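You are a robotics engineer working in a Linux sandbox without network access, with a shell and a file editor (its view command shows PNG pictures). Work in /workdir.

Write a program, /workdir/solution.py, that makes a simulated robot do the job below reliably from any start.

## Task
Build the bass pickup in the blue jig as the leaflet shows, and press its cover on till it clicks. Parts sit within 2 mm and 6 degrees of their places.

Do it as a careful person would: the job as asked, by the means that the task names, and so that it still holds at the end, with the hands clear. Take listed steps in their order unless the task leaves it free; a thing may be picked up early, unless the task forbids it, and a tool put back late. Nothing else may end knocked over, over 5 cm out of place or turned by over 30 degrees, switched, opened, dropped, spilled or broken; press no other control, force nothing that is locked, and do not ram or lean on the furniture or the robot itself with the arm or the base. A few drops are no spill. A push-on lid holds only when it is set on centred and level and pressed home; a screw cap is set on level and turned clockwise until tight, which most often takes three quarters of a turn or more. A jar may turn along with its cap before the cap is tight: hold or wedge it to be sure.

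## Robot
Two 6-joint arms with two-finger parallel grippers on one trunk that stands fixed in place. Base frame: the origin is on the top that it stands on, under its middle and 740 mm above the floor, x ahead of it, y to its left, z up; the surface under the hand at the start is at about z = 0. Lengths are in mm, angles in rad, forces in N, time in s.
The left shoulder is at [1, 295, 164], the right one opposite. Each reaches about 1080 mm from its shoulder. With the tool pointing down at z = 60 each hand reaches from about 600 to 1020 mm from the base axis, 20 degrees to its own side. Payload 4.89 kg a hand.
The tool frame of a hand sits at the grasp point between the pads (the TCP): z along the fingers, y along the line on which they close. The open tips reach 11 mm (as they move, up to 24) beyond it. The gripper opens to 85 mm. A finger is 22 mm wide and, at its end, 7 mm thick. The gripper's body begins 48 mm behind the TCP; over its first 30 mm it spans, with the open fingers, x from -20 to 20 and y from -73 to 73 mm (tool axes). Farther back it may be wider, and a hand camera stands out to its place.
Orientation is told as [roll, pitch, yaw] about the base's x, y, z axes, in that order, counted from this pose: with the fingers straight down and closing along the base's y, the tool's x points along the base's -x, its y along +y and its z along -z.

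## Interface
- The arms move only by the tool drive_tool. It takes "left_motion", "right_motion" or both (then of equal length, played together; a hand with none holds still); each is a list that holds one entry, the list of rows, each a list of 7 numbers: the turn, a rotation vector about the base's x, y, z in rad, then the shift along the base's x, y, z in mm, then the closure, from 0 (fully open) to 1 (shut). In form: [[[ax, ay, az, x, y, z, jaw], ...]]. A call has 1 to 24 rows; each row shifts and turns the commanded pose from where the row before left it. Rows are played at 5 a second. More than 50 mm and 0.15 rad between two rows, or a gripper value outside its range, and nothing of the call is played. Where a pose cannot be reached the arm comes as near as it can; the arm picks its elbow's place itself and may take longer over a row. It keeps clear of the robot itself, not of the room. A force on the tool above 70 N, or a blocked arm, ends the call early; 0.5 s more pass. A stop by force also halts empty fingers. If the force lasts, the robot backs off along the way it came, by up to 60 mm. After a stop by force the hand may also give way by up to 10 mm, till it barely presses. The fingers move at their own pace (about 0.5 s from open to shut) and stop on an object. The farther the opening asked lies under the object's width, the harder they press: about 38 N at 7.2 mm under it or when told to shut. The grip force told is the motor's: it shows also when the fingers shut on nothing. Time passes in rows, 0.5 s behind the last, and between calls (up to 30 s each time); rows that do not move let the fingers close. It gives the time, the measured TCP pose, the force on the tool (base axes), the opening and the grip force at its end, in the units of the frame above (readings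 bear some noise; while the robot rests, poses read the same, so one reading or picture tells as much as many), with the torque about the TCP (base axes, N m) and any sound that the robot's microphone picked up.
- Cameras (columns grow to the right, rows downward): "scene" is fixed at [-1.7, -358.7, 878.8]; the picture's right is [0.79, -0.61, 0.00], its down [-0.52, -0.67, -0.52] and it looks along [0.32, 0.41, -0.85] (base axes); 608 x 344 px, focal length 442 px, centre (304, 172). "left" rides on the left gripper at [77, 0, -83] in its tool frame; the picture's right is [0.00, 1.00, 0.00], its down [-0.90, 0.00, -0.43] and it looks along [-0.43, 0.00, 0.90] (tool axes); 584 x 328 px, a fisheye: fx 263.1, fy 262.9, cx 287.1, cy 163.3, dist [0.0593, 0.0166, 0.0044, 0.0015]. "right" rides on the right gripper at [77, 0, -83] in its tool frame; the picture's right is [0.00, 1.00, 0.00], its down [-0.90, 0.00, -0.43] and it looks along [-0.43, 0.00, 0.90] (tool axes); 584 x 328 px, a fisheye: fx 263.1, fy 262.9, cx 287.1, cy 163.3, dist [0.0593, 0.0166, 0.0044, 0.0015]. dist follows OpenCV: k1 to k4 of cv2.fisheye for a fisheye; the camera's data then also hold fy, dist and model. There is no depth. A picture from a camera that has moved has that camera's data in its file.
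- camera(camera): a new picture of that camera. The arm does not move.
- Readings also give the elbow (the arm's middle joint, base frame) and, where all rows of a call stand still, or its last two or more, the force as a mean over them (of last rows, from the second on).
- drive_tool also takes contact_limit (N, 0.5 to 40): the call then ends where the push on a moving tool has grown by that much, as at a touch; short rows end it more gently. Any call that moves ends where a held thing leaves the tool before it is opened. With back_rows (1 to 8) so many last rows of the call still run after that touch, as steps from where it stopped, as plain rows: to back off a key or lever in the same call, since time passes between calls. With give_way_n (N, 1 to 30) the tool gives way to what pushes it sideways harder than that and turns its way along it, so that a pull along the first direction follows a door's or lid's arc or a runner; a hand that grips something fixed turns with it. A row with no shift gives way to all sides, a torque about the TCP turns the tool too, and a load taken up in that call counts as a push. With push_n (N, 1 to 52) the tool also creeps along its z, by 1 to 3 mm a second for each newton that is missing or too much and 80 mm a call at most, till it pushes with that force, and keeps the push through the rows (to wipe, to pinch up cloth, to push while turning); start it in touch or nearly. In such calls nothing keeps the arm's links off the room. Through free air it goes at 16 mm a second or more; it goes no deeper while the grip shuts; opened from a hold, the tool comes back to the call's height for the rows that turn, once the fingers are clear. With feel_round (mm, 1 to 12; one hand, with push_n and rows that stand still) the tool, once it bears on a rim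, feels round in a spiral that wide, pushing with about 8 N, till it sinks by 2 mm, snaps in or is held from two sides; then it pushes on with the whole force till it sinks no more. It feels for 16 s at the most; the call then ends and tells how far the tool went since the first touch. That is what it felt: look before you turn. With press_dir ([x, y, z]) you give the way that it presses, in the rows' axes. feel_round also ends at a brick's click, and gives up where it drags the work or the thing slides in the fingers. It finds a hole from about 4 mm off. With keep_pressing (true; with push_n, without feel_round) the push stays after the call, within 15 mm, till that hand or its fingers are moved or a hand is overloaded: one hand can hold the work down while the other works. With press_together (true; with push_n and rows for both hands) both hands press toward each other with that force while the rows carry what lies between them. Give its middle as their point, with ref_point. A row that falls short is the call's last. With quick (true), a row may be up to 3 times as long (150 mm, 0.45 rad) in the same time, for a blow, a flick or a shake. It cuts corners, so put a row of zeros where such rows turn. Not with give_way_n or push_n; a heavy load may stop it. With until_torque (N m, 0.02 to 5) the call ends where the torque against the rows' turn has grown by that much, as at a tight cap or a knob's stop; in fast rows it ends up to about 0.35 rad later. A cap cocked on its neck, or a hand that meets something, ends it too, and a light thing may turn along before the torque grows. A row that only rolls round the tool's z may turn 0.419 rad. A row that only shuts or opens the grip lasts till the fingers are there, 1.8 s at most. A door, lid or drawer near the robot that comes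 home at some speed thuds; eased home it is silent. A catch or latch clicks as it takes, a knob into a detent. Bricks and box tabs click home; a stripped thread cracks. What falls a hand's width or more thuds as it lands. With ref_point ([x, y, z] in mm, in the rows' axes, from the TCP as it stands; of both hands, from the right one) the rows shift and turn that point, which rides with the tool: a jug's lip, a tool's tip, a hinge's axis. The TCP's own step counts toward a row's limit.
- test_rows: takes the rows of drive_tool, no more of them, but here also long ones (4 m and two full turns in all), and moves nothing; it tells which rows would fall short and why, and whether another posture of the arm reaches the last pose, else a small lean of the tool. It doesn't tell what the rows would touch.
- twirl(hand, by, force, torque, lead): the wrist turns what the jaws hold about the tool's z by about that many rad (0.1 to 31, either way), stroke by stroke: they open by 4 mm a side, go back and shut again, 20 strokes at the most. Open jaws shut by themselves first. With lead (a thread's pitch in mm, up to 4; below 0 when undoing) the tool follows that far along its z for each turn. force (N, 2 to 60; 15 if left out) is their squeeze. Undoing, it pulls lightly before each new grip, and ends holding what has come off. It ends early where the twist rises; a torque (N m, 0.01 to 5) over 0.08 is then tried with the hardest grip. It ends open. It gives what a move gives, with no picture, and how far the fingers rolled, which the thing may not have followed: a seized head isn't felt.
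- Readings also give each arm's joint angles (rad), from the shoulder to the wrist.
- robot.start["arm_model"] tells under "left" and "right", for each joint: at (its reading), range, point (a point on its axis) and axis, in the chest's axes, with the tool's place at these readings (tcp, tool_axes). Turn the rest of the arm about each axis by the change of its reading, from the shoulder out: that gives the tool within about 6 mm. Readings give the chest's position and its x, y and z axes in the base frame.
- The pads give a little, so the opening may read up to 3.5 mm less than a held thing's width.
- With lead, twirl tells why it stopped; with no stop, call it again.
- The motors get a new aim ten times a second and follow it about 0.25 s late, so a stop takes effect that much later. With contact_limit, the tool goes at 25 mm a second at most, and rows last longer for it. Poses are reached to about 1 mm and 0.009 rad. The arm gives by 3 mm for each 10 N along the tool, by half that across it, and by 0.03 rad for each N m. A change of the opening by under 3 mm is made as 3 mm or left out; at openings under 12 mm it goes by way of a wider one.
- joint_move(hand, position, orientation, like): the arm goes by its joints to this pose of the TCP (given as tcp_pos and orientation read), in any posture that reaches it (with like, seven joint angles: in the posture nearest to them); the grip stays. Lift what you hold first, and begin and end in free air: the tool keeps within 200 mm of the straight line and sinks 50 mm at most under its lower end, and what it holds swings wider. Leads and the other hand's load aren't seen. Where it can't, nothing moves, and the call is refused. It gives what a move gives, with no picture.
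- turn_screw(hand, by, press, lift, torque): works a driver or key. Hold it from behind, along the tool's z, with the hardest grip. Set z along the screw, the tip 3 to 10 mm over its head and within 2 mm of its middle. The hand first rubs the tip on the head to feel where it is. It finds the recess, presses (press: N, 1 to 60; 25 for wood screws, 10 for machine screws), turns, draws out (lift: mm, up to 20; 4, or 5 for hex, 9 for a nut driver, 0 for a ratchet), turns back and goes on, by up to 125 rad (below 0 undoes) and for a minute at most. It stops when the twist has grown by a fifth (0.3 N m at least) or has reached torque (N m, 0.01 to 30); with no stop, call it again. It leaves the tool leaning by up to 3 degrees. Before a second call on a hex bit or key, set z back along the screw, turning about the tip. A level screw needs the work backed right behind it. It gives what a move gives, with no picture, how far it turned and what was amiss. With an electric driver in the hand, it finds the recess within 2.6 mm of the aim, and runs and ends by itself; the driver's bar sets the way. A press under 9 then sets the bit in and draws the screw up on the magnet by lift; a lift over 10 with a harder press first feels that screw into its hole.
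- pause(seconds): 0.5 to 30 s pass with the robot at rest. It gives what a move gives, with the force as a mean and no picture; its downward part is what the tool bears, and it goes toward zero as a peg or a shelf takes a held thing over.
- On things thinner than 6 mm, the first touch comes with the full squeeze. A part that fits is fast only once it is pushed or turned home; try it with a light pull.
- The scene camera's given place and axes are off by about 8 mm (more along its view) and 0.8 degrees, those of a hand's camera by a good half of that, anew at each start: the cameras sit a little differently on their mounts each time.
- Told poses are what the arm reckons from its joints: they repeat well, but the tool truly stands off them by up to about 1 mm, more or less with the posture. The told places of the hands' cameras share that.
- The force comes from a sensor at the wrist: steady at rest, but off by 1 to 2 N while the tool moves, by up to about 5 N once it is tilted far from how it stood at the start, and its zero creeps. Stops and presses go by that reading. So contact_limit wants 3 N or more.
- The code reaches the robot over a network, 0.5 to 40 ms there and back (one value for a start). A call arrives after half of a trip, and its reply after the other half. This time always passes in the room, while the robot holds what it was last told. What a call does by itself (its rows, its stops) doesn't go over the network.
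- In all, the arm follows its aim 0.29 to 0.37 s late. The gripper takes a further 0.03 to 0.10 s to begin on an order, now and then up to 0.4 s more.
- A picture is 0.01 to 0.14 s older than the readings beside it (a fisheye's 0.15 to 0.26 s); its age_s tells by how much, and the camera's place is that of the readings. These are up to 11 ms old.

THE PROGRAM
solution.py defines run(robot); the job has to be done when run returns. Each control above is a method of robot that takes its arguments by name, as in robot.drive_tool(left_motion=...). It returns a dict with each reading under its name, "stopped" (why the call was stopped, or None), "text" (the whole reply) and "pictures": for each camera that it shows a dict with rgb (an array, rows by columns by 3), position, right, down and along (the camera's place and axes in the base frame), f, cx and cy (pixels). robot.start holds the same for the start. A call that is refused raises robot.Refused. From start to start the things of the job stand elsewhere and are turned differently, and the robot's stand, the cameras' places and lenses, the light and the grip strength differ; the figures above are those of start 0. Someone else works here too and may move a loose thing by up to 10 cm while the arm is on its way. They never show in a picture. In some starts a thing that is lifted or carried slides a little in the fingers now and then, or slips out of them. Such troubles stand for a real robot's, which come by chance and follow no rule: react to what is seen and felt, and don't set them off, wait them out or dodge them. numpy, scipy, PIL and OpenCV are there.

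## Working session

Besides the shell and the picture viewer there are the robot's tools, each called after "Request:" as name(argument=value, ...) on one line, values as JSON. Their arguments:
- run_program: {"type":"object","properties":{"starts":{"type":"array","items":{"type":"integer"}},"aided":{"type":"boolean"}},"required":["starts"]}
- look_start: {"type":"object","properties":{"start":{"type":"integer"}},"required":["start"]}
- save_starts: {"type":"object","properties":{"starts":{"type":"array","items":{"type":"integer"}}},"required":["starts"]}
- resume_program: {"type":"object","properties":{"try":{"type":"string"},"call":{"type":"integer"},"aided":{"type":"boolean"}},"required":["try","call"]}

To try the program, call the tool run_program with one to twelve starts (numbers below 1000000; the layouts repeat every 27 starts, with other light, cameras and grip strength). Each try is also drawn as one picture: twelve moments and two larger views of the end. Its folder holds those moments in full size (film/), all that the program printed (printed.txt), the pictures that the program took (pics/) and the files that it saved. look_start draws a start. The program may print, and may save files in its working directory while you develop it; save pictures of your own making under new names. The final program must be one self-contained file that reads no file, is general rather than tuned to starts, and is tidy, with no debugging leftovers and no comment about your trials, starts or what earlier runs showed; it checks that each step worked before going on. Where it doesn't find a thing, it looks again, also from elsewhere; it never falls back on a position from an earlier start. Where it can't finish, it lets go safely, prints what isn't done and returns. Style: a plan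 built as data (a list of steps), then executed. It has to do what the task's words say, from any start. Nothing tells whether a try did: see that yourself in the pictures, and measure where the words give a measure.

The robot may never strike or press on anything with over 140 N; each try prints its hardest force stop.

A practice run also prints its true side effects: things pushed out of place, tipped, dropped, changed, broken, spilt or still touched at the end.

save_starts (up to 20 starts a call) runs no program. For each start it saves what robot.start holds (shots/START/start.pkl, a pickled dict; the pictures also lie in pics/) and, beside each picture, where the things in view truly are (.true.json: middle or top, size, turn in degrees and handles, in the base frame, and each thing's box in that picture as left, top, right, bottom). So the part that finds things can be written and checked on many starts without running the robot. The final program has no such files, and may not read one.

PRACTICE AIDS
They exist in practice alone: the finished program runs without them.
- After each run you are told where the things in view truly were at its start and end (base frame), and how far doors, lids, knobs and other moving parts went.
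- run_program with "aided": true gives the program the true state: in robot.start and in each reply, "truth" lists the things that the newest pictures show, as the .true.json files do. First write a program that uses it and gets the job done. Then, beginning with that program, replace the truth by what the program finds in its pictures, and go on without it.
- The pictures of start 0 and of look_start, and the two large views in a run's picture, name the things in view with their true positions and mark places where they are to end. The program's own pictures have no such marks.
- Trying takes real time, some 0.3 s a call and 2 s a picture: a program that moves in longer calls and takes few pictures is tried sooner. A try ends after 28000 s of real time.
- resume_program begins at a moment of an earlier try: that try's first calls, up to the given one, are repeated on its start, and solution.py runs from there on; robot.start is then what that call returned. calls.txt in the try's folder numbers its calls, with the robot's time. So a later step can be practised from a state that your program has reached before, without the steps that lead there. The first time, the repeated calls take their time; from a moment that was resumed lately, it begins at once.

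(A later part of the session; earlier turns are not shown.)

```bash
cd /workdir && cat src/4_finding.py && cat dev.py && cat rep.py t73.py
```

```text
# ---------------------------------------------------------------- finding things in pictures

# How far a thing may be from a guess, along and about its own axes.
LYING_LEVEL = (2.5, 2.5, 0.3, 0.003, 0.003, 0.04)
LYING_ASKEW = (3, 3, 3, 0.12, 0.08, 0.05)
LYING_TUMBLED = (3, 3, 3, 0.2, 0.12, 0.05)


def views_of(thing, views, others=(), most=4):
    """The pictures that show a thing best."""
    def worth(view):
        return len(visible_edges(thing, view, others)[0]) / norm(view.eye - thing.position) ** 2
    ranked = sorted(((worth(view), k) for k, view in enumerate(views)), reverse=True)
    return [views[k] for value, k in ranked[:most] if value > 0.15 * ranked[0][0]]


def colour_of(thing, view, others):
    points = apply(thing.frame, thing.shape.face)
    points = points[view.shows(points, [other for other in others if other is not thing])]
    return np.median(view.sample(view.project(points)[None])[0], 0) if len(points) > 3 else None


def has_its_colour(thing, views, others=()):
    """Whether a thing's top has the right colour in any picture; glare may spoil it in some."""
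    for colour in (colour_of(thing, view, others) for view in views):
        if colour is not None:
            red, green, blue = np.log(colour + 10)
            grey = abs(red - blue) < 0.2
            if {PLATE: green - blue > 0.5 and red - green < 0.48 * (green - blue),
                    SPACER: grey and colour[1] > 120, COVER: colour[1] < 100}.get(thing.shape.kind, grey):
                return True
    return False


def has_room(thing, others):
    """Whether a thing neither sticks in the bench nor in anything large."""
    others = [other for other in others if other.shape is not POLE]
    points = apply(thing.frame, skin(thing.shape.boxes, 6))
    core = np.vstack([low + (high - low) * np.linspace((0.1, 0.5, 0.5), (0.9, 0.5, 0.5), 9) for low, high in thing.shape.boxes])
    return min(points[:, 2].min(), gaps(points, others).min()) > -3 and (gaps(apply(thing.frame, core), others) < 0).mean() < 0.25


def lift_to_ground(thing, trays):
    """Raise a thing that seems to be sunk a little into the bench or a tray."""
    points = apply(thing.frame, skin(thing.shape.boxes, 6))
    feet = points[points[:, 2] < points[:, 2].min() + 1]
    sunk = ground([trays], feet) - feet[:, 2]
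    thing.frame = frame(z=sunk[sunk < 3].max(initial=0)) @ thing.frame


def pin_down(thing, views, others):
    """Fit a thing to pictures as lying level, or askew where they clearly show it so."""
    home_in(thing, views, LYING_LEVEL, others, tries=250)
    fit([thing], views, LYING_LEVEL, others)
    level = agreement([thing], views, others)
    if level < 0.85:
        askew = Thing(thing.shape, thing.frame)
        home_in(askew, views, LYING_ASKEW, others, rounds=5)
        fit([askew], views, LYING_ASKEW, others)
        if agreement([askew], views, others) > level + 0.12:
            thing.frame = askew.frame


def find_parts(shape, views, others, count, feet):
    """Up to so many more things of a shape that lie more or less level in the pictures, at one of
    several heights; the first of these is the likeliest."""
    guesses = [(merit, Thing(shape, place), view) for view in views
               for merit, place in match_outline(shape, view, Chart(view.middle()[:2], (190, 190), 1.5), feet[0])]
    found, tried = [], []
    for _, thing, view in sorted(guesses, key=lambda guess: -guess[0]):
        known = [*others, *found]
        if len(found) == count or len(tried) > count + 8:
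            break
        taken = tried + [other.position for other in known if other.shape.kind is shape or feet[0] < JIG.high[2] / 2]
        if any(norm(thing.position[:2] - place[:2]) < 8 for place in taken) or not has_its_colour(thing, [view], known):
            continue
        tried.append(thing.position)
        near = views_of(thing, views, known)
        way = (view.eye - thing.position) / (view.eye[2] - thing.position[2] - shape.face[0, 2])
        frames = np.array([frame(*way * (foot - feet[0])) @ thing.frame for foot in feet])
        thing.frame = frames[support(thing, frames, near, known, 2.0).argmax()]
        pin_down(thing, near, known)
        if (tilt_of(thing.frame) < 0.45 and has_room(thing, known)
                and agreement([thing], near, known) > 0.6 and has_its_colour(thing, near, known)):
            found.append(thing)
    return found


def find_tumbled(shape, views, grounds, things):
    """A list of one flat part that leans or stands on its side, or of none. Only those edges count
    that nothing known accounts for."""
    views = [view.without(grounds, things) for view in views]
    guesses = [(merit, place, view.eye) for view in views
               for merit, place in match_outline(shape, view, Chart(view.middle()[:2], (190, 190), 1.5), 12.0)]
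    middle, top = frame(z=shape.face[0, 2] / 2), shape.face[0, 2] / 2 + 12
    steps = nudge(np.random.default_rng(0).normal(size=(500, 6)) * [4, 3, 0, 0, 0, 0.04])
    found, tried = [], []
    for _, place, eye in sorted(guesses, key=lambda guess: -guess[0]):
        if len(tried) == 5 or any(norm(place[:3, 3] - other) < 8 for other in tried):
            continue
        tried.append(place[:3, 3])
        places = place @ middle @ steps
        places[:, :3, 3] += np.linspace(-12, 45, len(steps))[:, None] * (eye - place[:3, 3]) / (eye[2] - top)
        near, starts = views_of(Thing(shape, place), views, things), []
        for roll, pitch in itertools.product(np.arange(-3, 5) * np.pi / 8, (0, -0.25, 0.25)):
            frames = places @ frame(roll=roll, pitch=pitch) @ inv(middle)
            merits = support(Thing(TUMBLED[shape], frames[len(frames) // 2]), frames, near, [], 2.0, most=60)
            starts.append((merits.max(), Thing(TUMBLED[shape], frames[merits.argmax()])))
        for _, thing in sorted(starts, key=lambda start: -start[0])[:4]:
            home_in(thing, near, LYING_TUMBLED, things, rounds=6)
            fit([thing], near, LYING_TUMBLED, things)
            if has_room(thing, things):
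                found.append((agreement([thing], near, things), thing))
    return [thing for merit, thing in sorted(found, key=lambda item: -item[0])[:1] if merit > 0.5]


def in_rack_hole(trays, points, radius):
    return (norm(apply(inv(trays.frame), points)[:, None, :2] - RACK_HOLES, axis=2) < radius).any(1)


def ground(grounds, points):
    """The height of what lies under points: the bench or one of the grounds. The first of these is
    the trays, whose rack has holes."""
    height = np.zeros(len(points))
    for thing in grounds:
        local, boxes = apply(inv(thing.frame), points)[:, None, :2], thing.shape.boxes
        over = ((local > boxes[:, 0, :2]) & (local < boxes[:, 1, :2])).all(2)
        height = np.maximum(height, (over * (boxes[:, 1, 2] + thing.position[2])).max(1))
    return np.where(in_rack_hole(grounds[0], points, POLE_RADIUS + 1) & (height < RACK_TOP + 1), TRAY_TOP, height)


def resting(grounds, things, places, attitudes):
    """The frames of pole pieces at level places and in attitudes (tilt and its bearing), let down
    to the ground. Those that would stick in something or topple over are left out."""
    turns = Rotation.from_euler("yz", attitudes).as_matrix()
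    frames = np.tile(np.eye(4), (len(places), len(turns), 1, 1))
    frames[..., :3, :3], frames[..., :2, 3] = turns, places[:, None]
    frames = frames.reshape(-1, 4, 4)
    half, radius = POLE_LONG / 2, POLE_RADIUS
    upright, flat = frames[:, 2, 2] > 0.9999, frames[:, 2, 2] < 0.01
    foot = np.c_[radius * ~upright, np.zeros(len(frames)), -half * ~flat]
    foot = frames[:, :3, 3] + np.einsum("nij,nj->ni", frames[:, :3, :3], foot)
    frames[:, 2, 3] = ground(grounds, foot) - foot[:, 2]
    outline = np.vstack([ring(0, 0, z, radius, 6, (-0.52, 5.76))[:, :3] for z in (-half, 0, half)]
                        + [[(radius, 0, z) for z in np.linspace(-half, half, 9)], [(0, 0, -half)]])
    points = apply(frames, outline)
    gap = gaps(points.reshape(-1, 3), [grounds[0], *things], 3.0).reshape(points.shape[:2])
    gap = np.minimum(gap, points[..., 2])
    across = ((points - frames[:, None, :3, 3])[..., :2] * (foot - frames[:, :3, 3])[:, None, :2]).sum(2) <= 0
    propped = upright | flat | ((gap < 1) & across & (points[..., 2] > points[..., 2].min(1)[:, None] + 3)).any(1)
    racked = in_rack_hole(grounds[0], apply(frames, [(0, 0, -half)])[:, 0], 2.5) & (frames[:, 2, 2] > 0.9)
    return frames[((gap.min(1) > -1) & propped) | racked]


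def pole_merit(frames, views, things, blur):
    """How well pole pieces at many frames would lie on the pictures' edges, from -1 to 1. Their top
    rim, lower rim and flanks count, and for those that lie, the streaks of the mirrored room."""
    half = POLE_LONG / 2
    streaks = [line((x, y, -half), (x, y, half), 6, 3) for x, y, *_ in ring(0, 0, 0, POLE_RADIUS, 8, (-1.2, 1.2))]
    edges = np.vstack([POLE.edges] + streaks)
    rims, flanks = edges[:, 5] == 0, (edges[:, 5] != 0) & (edges[:, 0] == 0)
    kinds = np.array([rims & (edges[:, 2] > 0), rims & (edges[:, 2] < 0), flanks, ~rims & ~flanks])
    upright, lying = np.array([(0.55, 0.13, 0.32, 0), (0.28, 0.22, 0.28, 0.22)]) @ (kinds / kinds.sum(1, keepdims=True))
    shares = lying + (upright - lying) * frames[:, 2, 2:3] ** 2
    total, weights = np.zeros(len(frames)), np.zeros(len(frames))
    for view in views:
        away = norm(frames[:, :3, 3] - view.eye, axis=1)
        weight = (150 / away) ** 2 * (away < 340) * view.sees(frames[:, :3, 3], things)
        for batch in np.array_split(np.flatnonzero(weight), np.count_nonzero(weight) // 3000 + 1):
            if len(batch):
                _, pixels, normals = trace(view, facing(POLE, frames[batch], view.eye), edges)
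                total[batch] += weight[batch] * (edge_support(view, pixels, normals, blur) * shares[batch]).sum(1)
        weights += weight
    return total / (weights + 0.25)


def busy_places(views, grounds, things, chart):
    """For each place of a chart, how much the pictures show edges that run more than one way."""
    points = chart.points(0)
    points[..., 2] = np.maximum(ground(grounds, points.reshape(-1, 3)).reshape(points.shape[:2]) + 4, 11)
    total, weights = 0, 0.15
    for view in views:
        edges = view.edge_map(0)
        busy = cv2.GaussianBlur(norm(edges, axis=2), (0, 0), 5) - norm(view.edge_map(5), axis=2)
        away = norm(points - view.eye, axis=2)
        weight = (150 / away) ** 2 * (away < 340) * view.sees(points.reshape(-1, 3), things).reshape(away.shape)
        total, weights = total + weight * np.sqrt(view.sample(view.project(points), busy).clip(0)), weights + weight
    return total / weights


def attitude_of(place):
    return tilt_of(place), np.arctan2(place[1, 2], place[0, 2])


def pin_down_pole(place, views, grounds, things):
    """The best frame for a pole piece near a guess, and its merit."""
    for size in (1, 0.35):
        tilt, bearing = attitude_of(place)
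        steps = size * np.linspace(-1, 1, 5)
        tilts = [tilt] if tilt < 0.05 or tilt > 1.55 else np.clip(tilt + 0.16 * steps, 0.2, 1.35)
        attitudes = list(itertools.product(tilts, [0] if tilt < 0.05 else bearing + 0.2 * steps))
        places = Chart(place[:2, 3], (1.5 * size, 1.5 * size), 0.5 * size).points(0)[..., :2].reshape(-1, 2)
        frames = np.vstack([[place], resting(grounds, things, places, attitudes)])
        merits = pole_merit(frames, views, things, 0.8)
        place = frames[merits.argmax()]
    return merits.max(), place


def looks_like_steel(place, views, things):
    """Whether the pictures show some grey where a pole piece would be, as they do not on wood."""
    points = np.vstack([ring(0, 0, z, POLE_RADIUS, 7, (-1, 1))[:, :3] for z in np.linspace(-8, 8, 7)] + [POLE.face])
    shares = []
    for view in views:
        if view.sees(place[None, :3, 3], things)[0]:
            pixels = view.project(apply(facing(POLE, place, view.eye), points))
            red, _, blue = np.log(view.sample(pixels[None])[0] + 10).T
            shares.append((abs(red - blue) < 0.25).mean())
    return sum(shares) > 0.06 * len(shares)


def find_poles(views, grounds, things, chart, count):
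    """Up to so many pole pieces within a chart, however they stand, lean or lie, with their merits."""
    views = [view.without(grounds, things) for view in views]
    busy = ndimage.grey_closing(busy_places(views, grounds, things, chart), int(18 / chart.cell))
    places = chart.points(0)[busy >= max(0.35, np.sort(busy.ravel())[-min(1500, busy.size)])][:, :2]
    attitudes = [(tilt, turn * np.pi * k / number) for k in range(18) for tilt, turn, number in (
        (0, 0, 1), (0.33, 2, 8), (0.6, 2, 12), (0.87, 2, 16), (1.14, 2, 16), (np.pi / 2, 1, 12)) if k < number]
    if not len(places):
        return []
    frames = np.vstack([resting(grounds, things, some, attitudes) for some in np.array_split(places, len(places) // 100 + 1)])
    merits = pole_merit(frames, views, things, 1.2)
    found = []
    while len(frames) and merits.max() > 0.11 and len(found) < count + 6:
        near = norm(frames[:, :3, 3] - frames[merits.argmax(), :3, 3], axis=1) < 9.5
        kinds = np.digitize(frames[:, 2, 2], [0.01, 0.9999])
        fits = [pin_down_pole(frames[np.where(near & (kinds == kind), merits, -1).argmax()], views, grounds, things)
                for kind in set(kinds[near])]
        merit, place = max(fits, key=lambda item: item[0] - 0.04 * (0.01 < item[1][2, 2] < 0.9999))
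        if looks_like_steel(place, views, things):
            found.append((merit, Thing(POLE, place)))
        rest = ~near & (norm(frames[:, :3, 3] - place[:3, 3], axis=1) > 9.5)
        frames, merits = frames[rest], merits[rest]
    return sorted(found, key=lambda item: -item[0])


def find_cloth(views, bench):
    """The room that the red cloth may take: round where the pictures show it, all that none shows empty."""
    cell = 12.0
    chart, heights = Chart(bench.position[:2], (360, 660), cell), np.arange(cell / 2, 170, cell)
    points = np.stack([chart.points(z) for z in heights], 2)
    red, clear = np.zeros(points.shape[:3]), np.zeros(points.shape[:3], bool)
    for view in views:
        labels, _ = ndimage.label(view.cloth)
        patches, mask = view.cloth & (np.bincount(labels.ravel()) > 150)[labels], np.zeros(labels.shape, np.float32)
        if patches.any():
            cv2.fillConvexPoly(mask, cv2.convexHull(np.argwhere(patches)[:, ::-1].astype(np.int32)), 1)
        seen = view.shows(points.reshape(-1, 3)).reshape(red.shape)
        hit = view.sample(view.project(points).reshape(len(chart.xs), -1, 2), mask).reshape(red.shape) > 0.5
        red, clear = red + (seen & hit), clear | (seen & ~hit)
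    labels, count = ndimage.label(np.logical_and.accumulate((red >= 2) & ~clear, 2))
    if not count:
        return []
    core = labels == np.bincount(labels.ravel())[1:].argmax() + 1
    footprint = ndimage.binary_dilation(core[..., 0], iterations=10, mask=~clear[..., 0])
    body = np.logical_and.accumulate(~clear & footprint[..., None], 2)
    boxes = [box(chart.xs[i] + np.array([-cell, cell]) / 2, chart.ys[np.flatnonzero(body[i, :, k])[[0, -1]]],
                 (0, heights[k] + cell))
             for i in range(len(chart.xs)) for k in range(0, len(heights), 2) if body[i, :, k].any()]
    return [Thing(Shape("cloth", boxes), np.eye(4))]


def lettering(jig, side, views, others):
    """How much white lettering one long side of the jig shows; None if no picture shows that side."""
    points = apply(jig.frame, skin([box(50, (50.3 * side,) * 2, (6, 14))], 0.7))
    def frontal(view):
        toward = view.eye - points.mean(0)
        return side * toward @ jig.frame[:3, 1] / norm(toward) ** 2 * view.shows(points[::9], others).mean() ** 3
    view = max(views, key=frontal)
    if frontal(view) < 1 / 900:
        return None
    red = view.sample(view.project(points[view.shows(points, others)])[None])[0, :, 0]
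    return np.log((np.percentile(red, 90) + 10) / (np.percentile(red, 20) + 10))
# ---- development hooks
import pickle, time, io, os, glob, traceback, base64, zlib
np.set_printoptions(suppress=True,precision=2,linewidth=200)
ARMED=[]; STEP=[0]; LOGF=open('log.txt','w'); NCALL=[0]; VLOG=[]; TRUTH=[None]; LASTPIC=[None]
def say(*a): print(*a,file=LOGF,flush=True)
SHAPES={s.name:s for s in (JIG,PLATE,SPACER,MAGNET,COIL,COVER,POLE,TRAYS,FURNITURE,LEAFLET,BENCH_TOP,TRUNK,ARM_FOOT)}
class Spy:
    def __init__(s,r): s.r=r; s.start=r.start; s.Refused=r.Refused
    def __getattr__(s,n):
        def f(**k):
            let_go=False
            if n=='drive_tool' and ARMED and ARMED[0].arm.held:
                key=ARMED[0].arm.name+'_motion'; rows=[list(r) for r in k[key][0]]
                if ARMED[1]<0.2*len(rows)+0.3 and 'push_n' not in k:
                    r=min(int(ARMED[1]/0.2),len(rows)-1); jaw=rows[0][6]; rows=rows[:r+3]
                    for row in rows[r:]: row[6]=max(jaw-18/85,0)
                    k={key:[rows]}; let_go=True; say(' DROP at row',r); ARMED.clear()
                else: ARMED[1]-=0.2*len(rows)+0.5
            elif n=='drive_tool': ARMED.clear()
            NCALL[0]+=1; rep=getattr(s.r,n)(**k)
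            if let_go:
                NCALL[0]+=1; rep=dict(s.r.drive_tool(**{key:[[[0,0,0,0,0,0,jaw]]]})); rep['stopped']='it left the tool (practice)'
            if n=='camera': LASTPIC[0]=rep['pictures'][k['camera']]
            if rep.get('truth'): TRUTH[0]=rep['truth']
            if n=='drive_tool':
                h='left' if 'left_motion' in k else 'right'; rows=np.array(k[h+'_motion'][0]); o=' '.join(f'{a[:2]}={b}' for a,b in k.items() if 'motion' not in a)
                extra=[l for l in rep['text'].splitlines() if not l.startswith(('time','left_','right_','chest','stopped in','right joints','left joints'))]
                say(f'   #{NCALL[0]} {h[0]} n{len(rows)} d',rows[:,3:6].sum(0),o or '','->',np.array(rep[h+'_tcp_pos']),(np.array(rep[h+'_orientation'])*1000).round().astype(int),'F',np.array(rep[h+'_contact_force']),'w',rep[h+'_width'],('STOP' if "row's line" in rep['stopped'] else rep['stopped']) if rep['stopped'] else '',extra or '')
            if n=='test_rows' and 'short' in rep['text']: say('   test:',rep['text'][:200])
            return rep
        return f
class Pk(pickle.Pickler):
    def persistent_id(s,o):
        if isinstance(o,Shape) and SHAPES.get(o.name) is o: return 'S'+o.name
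        if isinstance(o,Spy): return 'robot'
        if isinstance(o,type) and o.__name__ in('Job','Scout','Rig','Arm','Thing','Shape','View'): return 'C'+o.__name__
def save_state(job,name):
    views=job.views; rd=job.rig.reading; job.rig.reading={k:v for k,v in rd.items() if k!='pictures'}
    job.views=[]
    for v in views:
        w=copy.copy(v); w.rgb=cv2.imencode('.jpg',v.rgb.astype(np.uint8),[1,97])[1]; w.edge_maps={}; w.__dict__.pop('cloth',0); job.views.append(w)
    try:
        def flat(o): return o
        with open(name,'wb') as f: DevPk(f).dump(job)
    finally: job.views=views; job.rig.reading=rd
def _make(name,d):
    o=object.__new__(globals()[name]); return o
class DevPk(Pk):
    def reducer_override(s,o):
        if type(o).__name__ in('Job','Scout','Rig','Arm','Thing','Shape','View') and not isinstance(o,type):
            return (object.__new__,(type(o),),o.__dict__)
        return NotImplemented
def load_state(data,robot):
    class U(pickle.Unpickler):
        def persistent_load(s,p): return robot if p=='robot' else SHAPES[p[1:]] if p[0]=='S' else globals()[p[1:]]
    job=U(io.BytesIO(data)).load()
    for v in job.views: v.rgb=cv2.imdecode(v.rgb,1).astype(np.float32)
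    return job
def draw(view,things,name,scale=2):
    im=cv2.resize(view.rgb.clip(0,255).astype(np.uint8),None,fx=scale,fy=scale,interpolation=cv2.INTER_CUBIC)
    for t in things:
        if len(t.shape.edges):
            e,pl=visible_edges(t,view,things)
            if len(e):
                for p in view.project(apply(pl,e[:,:3])): cv2.circle(im,tuple(int(x) for x in np.round((p+.5)*scale-.5)),0,(255,0,255) if t.shape is not POLE else (0,255,0),-1)
    cv2.imwrite(name,im[...,::-1],[1,90])
def wrap_method(cls,name,after):
    old=getattr(cls,name)
    def f(self,*a,**k):
        r=old(self,*a,**k); after(self,r,*a); return r
    setattr(cls,name,f)
def P(f): 
    p=np.r_[f[:3,3],np.degrees(Rotation.from_matrix(f[:3,:3]).as_euler('xyz'))] if abs(f[2,0])<.99 else np.r_[f[:3,3],np.degrees(attitude_of(f))]
    return p
def snap(job,tag):
    v=job.views[-1]; draw(v,job.screens(),f'o{NCALL[0]:03d}_{tag}.jpg')
    VLOG.append(dict(pic={**LASTPIC[0],'rgb':cv2.imencode('.jpg',np.asarray(LASTPIC[0]['rgb'],np.uint8),[1,97])[1]},call=NCALL[0],tag=tag,opening=job.rig.width(job.arm),arm=job.arm.name,mount=job.arm.mount,grip=job.arm.grip,things=[(t.shape.name,t.frame,t is job.arm.held,t in job.built.values()) for t in job.rig.loose if t.shape.name!='cloth']))
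def a_sight(job,r,step,*a):
    v=job.views[-1]; o=job.screens(); snap(job,'sight')
    say(f' sight #{NCALL[0]} grip',P(job.arm.grip),'ag',round(agreement([job.arm.held],[v],o),2),'jig',P(job.built['jig'].frame),round(agreement(list(job.built.values()),[v],o),2),'off seat',P(inv(job.seat_of(step))@job.arm.held.frame))
wrap_method(Job,'sight',a_sight)
def a_look(job,r): job.views=[r]
wrap_method(Scout,'look',a_look)
wrap_method(Job,'feel_top',lambda job,r,*a: say(' feel_top',round(r,2)))
def a_confirm(job,r,thing):
    snap(job,'confirm'); say(f' confirm #{NCALL[0]}',thing.shape.name,r,P(thing.frame),round(agreement([thing],job.views[-1:],job.screens(thing)),2))
wrap_method(Job,'confirm',a_confirm)
def a_check(job,r,step,thing):
    snap(job,'seat'); say(f' seat #{NCALL[0]}',r,P(inv(job.seat_of(step))@thing.frame),np.round(job.note,2))
wrap_method(Job,'looks_seated',a_check)
wrap_method(Job,'tamp',lambda job,r,step: say(' tamp',r,np.array(job.felt)))
def a_watch(job,r):
    if getattr(job,'slide',None): say(' slide?',np.round(job.slide[:2],2),P(job.slide[2]),'taken',P(job.arm.taken)); job.slide=None
wrap_method(Job,'watch_grip',a_watch)
def a_insert(job,r,step,aside):
    s=job.seat_poses(step)[0]; e=job.rig.pose(job.arm)-s
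    say(' insert',r,aside,'err',job.seat_of(step)[:3,:3].T@e[:3],np.degrees(e[3:]),'lowest',job.lowest(s))
wrap_method(Job,'insert',a_insert)
wrap_method(Job,'go_to_grasp',lambda job,r,thing,*a: say(' grasp',job.arm.name,'at',P(thing.frame),*(('cost',round(r.cost,1),P(r.hand),r.width,r.opening,r.direct) if r else ('NONE',))))
wrap_method(Job,'inspect',lambda job,r,pole,*a: say(' inspect',round(r,2),len(pole.views),P(pole.frame)))
wrap_method(Job,'search',lambda job,r,shape,point: say(' search',shape.name,point,'missing',job.missing(shape),[P(t.frame) for t in job.stock(shape)][-1:]))
wrap_method(Job,'set_down',lambda job,r: say(' set_down',P(frame(*job.arm.aim))))
def a_survey(job,r):
    say('mount',P(job.arm.mount))
    for t in job.rig.loose: say('  ',t.shape.name,P(t.frame))
    say('bench',P(job.rig.bench.frame),'cloth',[np.r_[c.shape.low,c.shape.high].round() for c in job.rig.cloth])
wrap_method(Job,'survey',a_survey)
_print=print
def print(*a,**k):
    if 'file' not in k: _print('!!',*a,file=LOGF,flush=True)
    _print(*a,**k)
_build=Job.build
def build(job,step):
    k=PLAN.index(step)
    STEP[0]=k
    if k>=STOP_AT: raise SystemExit
    if SAVE: save_state(job,f'state{k:02d}.pkl')
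    say(f'== {k} {step.name} after call {NCALL[0]} t={job.rig.reading["time"]} cpu={time.process_time():.0f}')
    return _build(job,step)
Job.build=build
STOP_AT=99; SAVE=True; RESUME=None; ASIDE={}; DROP={}
wrap_method(Job,'gauge_pole',lambda job,r: say(' gauge shift',P(job.arm.grip)-P(job.arm.taken)))
_insert=Job.insert
def insert(job,step,aside):
    k=PLAN.index(step)
    if k in ASIDE: aside=ASIDE.pop(k); say(' INJECT aside',aside)
    return _insert(job,step,aside)
Job.insert=insert
def a_hold(job,r,*a):
    if STEP[0] in DROP: ARMED[:]=[job,DROP.pop(STEP[0])]
wrap_method(Job,'hold',a_hold)
wrap_method(Job,'review',lambda job,r,shape: say(' review',shape.name,'missing',job.missing(shape),'poles missing',job.missing(POLE)))
def a_seek(job,r,shape,*a):
    if shape is not POLE and job.stock(shape) and a[0]:
        t=job.stock(shape)[-1]; say(' seek',shape.name,'missing',job.missing(shape),'tumbled' if t.shape is not shape else '',P(t.frame),round(agreement([t],views_of(t,a[0]),job.screens(t)),2))
wrap_method(Job,'seek',a_seek)
wrap_method(Job,'drag',lambda job,r,thing,way: say(' drag from',P(thing.frame),'by',way))
DROPS=(0,0)
_run=run
def run(robot):
    spy=Spy(robot)
    rnd=np.random.default_rng(int(abs(np.sum(robot.start['right_tcp_pos'])*10+np.sum(robot.start['left_tcp_pos'])*70)))
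    for k in [*rnd.choice([0,1,2,3,4,5,6,17],DROPS[0],replace=False),*rnd.choice(np.arange(7,17),DROPS[1],replace=False)]: DROP[int(k)]=round(rnd.uniform(1,6),1)
    say('DROP',DROP)
    try:
        if RESUME:
            path,k,NCALL[0]=RESUME; job=load_state(open(path,'rb').read(),spy)
            job.rig.reading={**job.rig.reading,**{a:b for a,b in robot.start.items() if a!='pictures'}}
            job.__dict__.setdefault('failed',[]); job.__dict__.setdefault('mishaps',[]); job.part=None; job.rig.clicked=False
            for step in PLAN[k:]: job.build(step)
            job.withdraw()
        else: _run(spy)
    except SystemExit: pass
    except Exception: say(traceback.format_exc()); _print(traceback.format_exc()[-150:])
    import resource; say('END calls',NCALL[0],'cpu',round(time.process_time()),'MB',resource.getrusage(0).ru_maxrss//1024)
    pickle.dump(VLOG,open('vlog.pkl','wb'))
"""replay helpers"""
from offrun import *
import os,warnings
warnings.filterwarnings('ignore')
SHAPES={s.name:s for s in (JIG,PLATE,SPACER,MAGNET,COIL,COVER,POLE,TRAYS,FURNITURE,LEAFLET,BENCH_TOP,TRUNK,ARM_FOOT)}
class Run:
    def __init__(s,d):
        s.d=d if '/' in d else 'runs/'+d
        s.cams=[int(l.split()[0]) for l in open(s.d+'/calls.txt') if 'camera' in l]
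        s.fs=[x for x in sorted(glob.glob(s.d+'/pics/*.png'),key=lambda f:int(f.split('/')[-1].split('_')[0])) if '/000_' not in x]
        s.rig=Rig(Fake(pickle.load(open('shots/0/start.pkl','rb'))))
        for n,a in s.rig.arms.items():
            if os.path.exists(f'{s.d}/pics/000_{n}.png'): a.tint=tint_of(load_pic(f'{s.d}/pics/000_{n}.png'))
        s.L=pickle.load(open(s.d+'/vlog.pkl','rb')) if os.path.exists(s.d+'/vlog.pkl') else []
        for e in s.L: s.rig.arms[e['arm']].mount=e['mount']
    def state(s,k):
        class U(pickle.Unpickler):
            def persistent_load(u,p): return None if p=='robot' else SHAPES[p[1:]] if p[0]=='S' else globals()[p[1:]]
        job=U(open(f'{s.d}/state{k:02d}.pkl','rb')).load()
        for v in job.views: v.rgb=cv2.imdecode(v.rgb,1).astype(np.float32)
        if not hasattr(job.rig,'cloth'):
            job.rig.cloth=[t for t in job.rig.loose if t.shape.name=='cloth']; job.rig.loose=[t for t in job.rig.loose if t.shape.name!='cloth']; job.faint=[]; job.rig.set_bench(job.rig.bench.frame)
        for n,a in job.rig.arms.items():
            if a.calibrated: s.rig.arms[n].mount=a.mount
        return job
    def V(s,c,opening=85):
        f=s.fs[s.cams.index(c)]; return View(load_pic(f),s.rig.arms[f[:-4].split('_')[-1]],opening)
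    def E(s,c):
        e=[e for e in s.L if e['call']==c][-1]; v,T=view_of(s.d,e,s.rig); return e,v,T
from rep import *
import sys
R=Run(sys.argv[1]); cs=[int(a) for a in sys.argv[2:]] or R.cams[-6:]
print(R.cams[-25:])
ims=[]
for c in cs:
    v=R.V(c); im=v.rgb.clip(0,255).astype(np.uint8).copy()
    cv2.putText(im,str(c),(5,20),0,.7,(255,255,0),2); ims.append(im)
while len(ims)%3: ims.append(ims[0]*0)
cv2.imwrite('v/'+sys.argv[1][-3:]+'.png',np.vstack([np.hstack(ims[i:i+3]) for i in range(0,len(ims),3)])[...,::-1])
```

```bash
cd /workdir && cat src/1_shapes.py
```

```text
"""Build the bass pickup in its blue jig, in the order of the leaflet, and click its cover on.

Parts are found by fitting their drawings to the edges in the hand cameras' pictures. PLAN, at the
end of this file, lists the steps; each is carried out and checked before the next one begins.

Lengths are in mm and angles in rad. A frame is a 4 x 4 matrix; a pose is the six numbers x, y, z,
roll, pitch, yaw. A part's frame lies in the middle of its underside, x along it and z up. A hand's
frame lies at the TCP with z up the fingers, y along their closing line and the camera toward -x.
"""
import contextlib
import copy
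import functools
import itertools
import re
from collections import namedtuple
from dataclasses import dataclass

import cv2
import numpy as np
from numpy.linalg import inv, norm
from scipy import ndimage
from scipy.spatial.transform import Rotation


class Trouble(Exception):
    """Something did not work out; the step that met it may look again and retry."""


class Stuck(Exception):
    """The job cannot go on."""


# ---------------------------------------------------------------- frames

def frame(x=0.0, y=0.0, z=0.0, roll=0.0, pitch=0.0, yaw=0.0):
    result = np.eye(4)
    result[:3, :3] = Rotation.from_euler("xyz", [roll, pitch, yaw]).as_matrix()
    result[:3, 3] = x, y, z
    return result


def wrap(angle, period=2 * np.pi):
    return (angle + period / 2) % period - period / 2


def pose_of(matrix, near_yaw=0.0):
    roll, pitch, yaw = Rotation.from_matrix(matrix[:3, :3]).as_euler("xyz")
    return np.r_[matrix[:3, 3], roll, pitch, near_yaw + wrap(yaw - near_yaw)]


def yaw_of(matrix):
    return np.arctan2(matrix[1, 0], matrix[0, 0])


def tilt_of(matrix):
    return np.arccos(np.clip(matrix[2, 2], -1, 1))


def levelled(matrix, z=0.0):
    return frame(*matrix[:2, 3], z, yaw=yaw_of(matrix))


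def apply(matrix, points):
    """Points (n, 3) carried by one frame or by a stack of frames."""
    return np.asarray(points, float) @ np.swapaxes(matrix[..., :3, :3], -1, -2) + matrix[..., None, :3, 3]


def spot(matrix, point):
    return apply(matrix, [point])[0]


def nudge(step):
    """The frame (or stack of frames) of a shift and a rotation vector."""
    step = np.asarray(step, float)
    result = np.zeros(step.shape[:-1] + (4, 4))
    result[..., :3, :3] = Rotation.from_rotvec(step[..., 3:]).as_matrix()
    result[..., :3, 3] = step[..., :3]
    result[..., 3, 3] = 1
    return result


def step_between(first, second):
    """The shift and rotation vector that lead from one frame to another, in the first one's axes."""
    change = inv(first) @ second
    return np.r_[change[:3, 3], Rotation.from_matrix(change[:3, :3]).as_rotvec()]


def unit(vectors):
    return vectors / (norm(vectors, axis=-1, keepdims=True) + 1e-12)


def raised(pose, by):
    return pose + [0, 0, by, 0, 0, 0]


# ---------------------------------------------------------------- drawings of the things

TRAY_TOP, RACK_TOP, BLOCK_TOP = 8.0, 12.5, 14.5
PLATE_SEAT, PLATE_THICK, SPACER_THICK, MAGNET_THICK, COIL_THICK, COVER_HIGH = 28.4, 1.8, 6.5, 6.1, 12.7, 22.0
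PIN_X, PIN_TOP, PIN_RADIUS, ROW_Y, POLE_PITCH = 51.0, 20.5, 1.3, 12.5, 18.0
POLE_RADIUS, POLE_LONG, POLE_BEVEL = 4.75, 19.0, 0.7
POLE_XS = POLE_PITCH * np.arange(-2, 3)
SIDES = (-1, 1)
RACK_HOLES = np.array([(x, -205 + 32 * k) for x in (-105, -65) for k in range(-2, 3)], float)


def box(x, y, z):
    """A box from its three spans, each a pair of ends or half a width."""
    return np.array([(-span, span) if np.isscalar(span) else sorted(span) for span in (x, y, z)], float).T


def samples(points, directions):
    """Rows of a point, the edge's direction there and a weight: the samples of one edge err alike,
    so that many count for little more than a few."""
    return np.c_[points, directions, np.full(len(points), 1 / (0.25 + 0.12 * len(points)))]


def line(start, end, spacing=2.5, trim=1.5):
    start, end = np.array(start, float), np.array(end, float)
    length = norm(end - start)
    along = (end - start) / length
    steps = np.linspace(trim, length - trim, max(2, round(length / spacing)))
    return samples(start + steps[:, None] * along, np.tile(along, (len(steps), 1)))


def rim(solid, z, spacing=2.5, trim=1.5):
    (x0, y0, _), (x1, y1, _) = solid
    corners = [(x0, y0, z), (x1, y0, z), (x1, y1, z), (x0, y1, z)]
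    return np.vstack([line(corners[k - 1], corners[k], spacing, trim) for k in range(4)])


def ring(x, y, z, radius, count, arc=(0, 2 * np.pi)):
    turn = arc[0] + (np.arange(count) + 0.5) * (arc[1] - arc[0]) / count
    outward = np.c_[np.cos(turn), np.sin(turn), np.zeros(count)]
    return samples((x, y, z) + radius * outward, np.cross((0, 0, 1), outward))


@dataclass(eq=False)
class Shape:
    name: str
    boxes: list             # what it fills, to tell what it hides and what would touch it
    edges: list = ()        # samples of the edges that show in a picture
    face: list = ()         # lines on its top that show its own colour
    holes: list = ()        # the mouths of its holes for pole pieces
    round: bool = False     # a cylinder about z, whose edges are drawn as seen from +x and above
    kind: object = None     # the usual drawing of the same part

    def __post_init__(self):
        self.boxes, self.kind = np.array(self.boxes), self.kind or self
        self.edges = np.vstack(self.edges) if len(self.edges) else np.zeros((0, 7))
        self.face = np.vstack(self.face)[:, :3] if len(self.face) else np.zeros((0, 3))
        self.low, self.high = self.boxes[:, 0].min(0), self.boxes[:, 1].max(0)


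def draw_jig():
    base, pad, top = box(85.1, 50.1, (0, 20)), box(49.9, 18.7, (20, 26.7)), 32.5
    boxes, edges = [base, pad], [rim(base, 20, 3.5, 3), rim(base, 0, 5, 3), rim(pad, pad[1, 2], 4)]
    for end in SIDES:
        boxes.append(box((63.3 * end, 67.7 * end), 34.6, (20, top)))
        edges += [line((63.3 * end, -30.1, z), (63.3 * end, 30.1, z)) for z in (20.5, top)]
        edges.append(line((67.7 * end, -34.6, top), (67.7 * end, 34.6, top), 4))
        for side in SIDES:
            boxes.append(box((40.6 * end, 63.3 * end), (30.1 * side, 34.6 * side), (20, top)))
            edges += [line((40.6 * end, y * side, z), (63.3 * end, y * side, z), 3)
                      for y in (30.1, 34.6) for z in (20.2, top)]
    return Shape("jig", boxes, edges, [rim(box(77, 43, 0), 20, 12)])


def draw_plate():
    sheet = box(62, 29, (0, PLATE_THICK))
    pins = [box(PIN_RADIUS, PIN_RADIUS, (0, PIN_TOP)) + (PIN_X * end, ROW_Y * side, 0) for end in SIDES for side in SIDES]
    return Shape("baseplate", [sheet] + pins, [rim(sheet, PLATE_THICK, 2, 3)],
                 [rim(box(42, y, 0), PLATE_THICK, 8) for y in (8, 22)])


def draw_spacer():
    top = SPACER_THICK
    whole, slot = box(57, 12, (0, top)), box(44.6, 6.5, (0, top))
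    boxes = [box(57, (6.5 * side, 12 * side), (0, top)) for side in SIDES]
    boxes += [box((44.6 * end, 57 * end), 12, (0, top)) for end in SIDES]
    edges = [rim(whole, top), rim(whole, 0, 4), rim(slot, top), rim(slot, 0, 4)]
    edges += [ring(PIN_X * end, 0, top, 1.7, 10) for end in SIDES]
    return Shape("spacer", boxes, edges, [rim(box(47, 9.2, 0), top, 5)])


def draw_magnet():
    top = MAGNET_THICK
    return Shape("magnet", [box(44, 6, (0, top))], [rim(box(44, 5.8, 0), top, 1.7)], [rim(box(40, 2, 0), top, 5)])


def draw_coil():
    top = COIL_THICK
    whole = box(57, 12, (0, top))
    edges = [rim(whole, top)] + [ring(x, 0, top, 4.8, 16) for x in POLE_XS]
    edges += [ring(PIN_X * end, 0, top, 1.55, 8) for end in SIDES]
    return Shape("coil", [whole], edges, [rim(box(46, 8.5, 0), top, 5)], [(x, 0, top) for x in POLE_XS])


def draw_cover():
    whole = box(61.2, 28.3, (0, COVER_HIGH))
    edges = [rim(whole, COVER_HIGH), rim(whole, 0, 4)]
    edges += [ring(x, ROW_Y * side, COVER_HIGH, 5.45, 12) for x in POLE_XS for side in SIDES]
    return Shape("cover", [whole], edges, [rim(box(50, y, 0), COVER_HIGH, 8) for y in (2, 23)])


def draw_tumbled(shape):
    """A flat part with the edges that show when it leans or stands on its side."""
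    edges, (x, y, top) = [shape.edges], shape.high
    if shape in (MAGNET, COIL):
        edges.append(shape.edges * [1, 1, -1, 1, 1, 1, 1] + [0, 0, top, 0, 0, 0, 0])
    if shape in (MAGNET, SPACER, COVER):
        edges += [line((x * end, y * side, 0), (x * end, y * side, top), 1.5, 1) for end in SIDES for side in SIDES]
    return Shape(shape.name, shape.boxes, edges, [shape.face], kind=shape)


def draw_pole(outline_only=False):
    """Unlike the other parts, a pole piece has its frame in its very middle."""
    half, radius, bevel = POLE_LONG / 2, POLE_RADIUS, POLE_BEVEL
    top = (8, (np.pi - 1.1, np.pi + 1.1)) if outline_only else (20,)
    edges = [ring(0, 0, half - bevel / 2, radius - bevel / 2, *top),
             ring(0, 0, bevel / 2 - half, radius - bevel / 2, 8, (-1.3, 1.3))]
    edges += [line((0, radius * side, -half), (0, radius * side, half), 2.2, 2) for side in SIDES]
    return Shape("pole piece", [box(radius, radius, half)], edges, [ring(0, 0, half, 2, 6)], round=True)


def draw_trays():
    """Both trays, in the bench's frame: midway between them, x away from the robot."""
    trays = [box(135, (120 * side, 290 * side), (-1, TRAY_TOP)) for side in SIDES]
    rack = box((-122, -48), (-284, -126), (0, RACK_TOP))
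    edges = [rim(tray, z, 6, 4) for tray in trays for z in (0, TRAY_TOP)]
    edges += [rim(rack, z, 6, 4) for z in (TRAY_TOP, RACK_TOP)]
    edges += [ring(x, y, RACK_TOP, 5.0, 12) for x, y in RACK_HOLES]
    return Shape("trays", trays + [rack], edges, holes=[(x, y, RACK_TOP) for x, y in RACK_HOLES])


JIG, PLATE, SPACER, MAGNET = draw_jig(), draw_plate(), draw_spacer(), draw_magnet()
COIL, COVER, POLE, TRAYS = draw_coil(), draw_cover(), draw_pole(), draw_trays()
POLE_OUTLINE = draw_pole(outline_only=True)
TUMBLED = {shape: draw_tumbled(shape) for shape in (PLATE, SPACER, MAGNET, COIL, COVER)}

# What stands round the trays, in the bench's frame: the wall, its shelf on brackets, the cabinet, the leaflet.
BRACKETS = [box((x, 385), (y - 10, y + 10), (z, 545)) for y in (-419, 243) for x, z in ((280, 480), (340, 410))]
FURNITURE = Shape("furniture", [box((385, 500), 1200, (0, 1200)), box((140, 500), 1200, (545, 640)), *BRACKETS,
                                box((-600, 115), (-1200, -690), (0, 290))])
LEAFLET = Shape("leaflet", [box((0, 200), 214, (0, 320))])
LEAFLET_FRAME = frame(x=137, pitch=0.5)
BENCH_TOP = Shape("bench", [box(2000, 2000, (-50, 0))])
TRUNK = Shape("trunk", [box((-100, 70), 50, (0, 135))])
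ARM_FOOT = Shape("arm's foot", [box(x, y, (0, 90)) for x, y in ((76, 30), (58, 58), (30, 76))])


@dataclass(eq=False)
class Thing:
    shape: Shape
    frame: np.ndarray
    views: list = ()        # close pictures of it where it is now

    @property
    def position(self):
        return self.frame[:3, 3]


def width_of(shape):
    return shape.high[1] - shape.low[1]


def tip_reach(opening):
    """How far the finger tips stand beyond the TCP."""
    return np.interp(opening, [17, 25, 34, 51, 68, 85], [24.4, 24.2, 23.4, 20.9, 16.8, 11.0])


def finger_boxes(opening):
    half, tip = opening / 2, -tip_reach(opening)
    sections = [(11, (half, half + 7.2), (tip, tip + 38)),
                (8, (half + 7, half + 11), (tip + 10, tip + 38)),
                (8, (half + 7, half + 16), (tip + 24, tip + 38)),
                (20, (max(half - 10, 6), half + 24), (tip + 38, tip + 52)),
                (20, (6, half + 36), (tip + 52, 48)),
                (20, (0, half + 36), (48, 60))]
    return [box(x, np.array(y) * side, z) for x, y, z in sections for side in SIDES]


@functools.cache
def swept_tips(width, opening):
    """Points on the finger tips, both at an opening and shut to a width."""
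    points = skin(finger_boxes(width)[:2] + finger_boxes(opening)[:2], 4)
    return points[points[:, 2] < 0]


@functools.cache
def hand_skin(opening):
    """Points on a hand, its camera and its wrist."""
    fingers = finger_boxes(opening)
    body = [box(20, 64 + opening / 9, (48, 90)), box(40, 42, (78, 150)), box((-104, -40), 24, (70, 120))]
    return np.vstack([skin(fingers[:2], 4), skin(fingers[2:6], 7), skin(fingers[6:] + body, 14),
                      skin([box(42, 42, (150, 280))], 30)])


def skin(boxes, spacing):
    """Points spread over the faces of boxes."""
    points = []
    for low, high in boxes:
        ticks = [np.linspace(a, b, int(np.ceil((b - a) / spacing)) + 1) for a, b in zip(low, high)]
        grid = np.stack(np.meshgrid(*ticks), -1).reshape(-1, 3)
        points.append(grid[((grid == low) | (grid == high)).any(1)])
    return np.vstack(points)


def face_outlines(boxes):
    """A loop of points round each face of boxes."""
    corners = [(0, 0), (0, 1), (1, 1), (1, 0)]
    square = np.vstack([np.linspace(corners[k - 1], corners[k], 12) for k in range(4)])
    cube = np.array([np.insert(square, axis, end, 1) for axis in range(3) for end in (0, 1)])
    return np.vstack([low + cube * (high - low) for low, high in boxes])


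def gaps(points, things, limit=30.0):
    """For each point the distance to the nearest thing, below zero inside one, `limit` at most."""
    result = np.full(len(points), limit)
    for thing in things:
        local = apply(inv(thing.frame), points)
        near = np.flatnonzero(((local > thing.shape.low - limit) & (local < thing.shape.high + limit)).all(1))
        if len(near):
            low, high = thing.shape.boxes[:, 0], thing.shape.boxes[:, 1]
            out = np.maximum(low - local[near, None], local[near, None] - high)
            distance = norm(np.maximum(out, 0), axis=2) + np.minimum(out.max(2), 0)
            result[near] = np.minimum(result[near], distance.min(1))
    return result


def hidden(points, eye, things):
    """Which points lie behind one of the things, seen from the eye."""
    result = np.zeros(len(points), bool)
    for thing in things:
        back = inv(thing.frame)
        start = apply(back, points)[:, None]
        way = spot(back, eye) - start
        way[abs(way) < 1e-9] = 1e-9
        first = (thing.shape.boxes[:, 0] + 0.2 - start) / way
        second = (thing.shape.boxes[:, 1] - 0.2 - start) / way
        enter, leave = np.minimum(first, second).max(2), np.maximum(first, second).min(2)
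        result |= ((enter < leave) & (leave > 0) & (enter < 1)).any(1)
    return result
```

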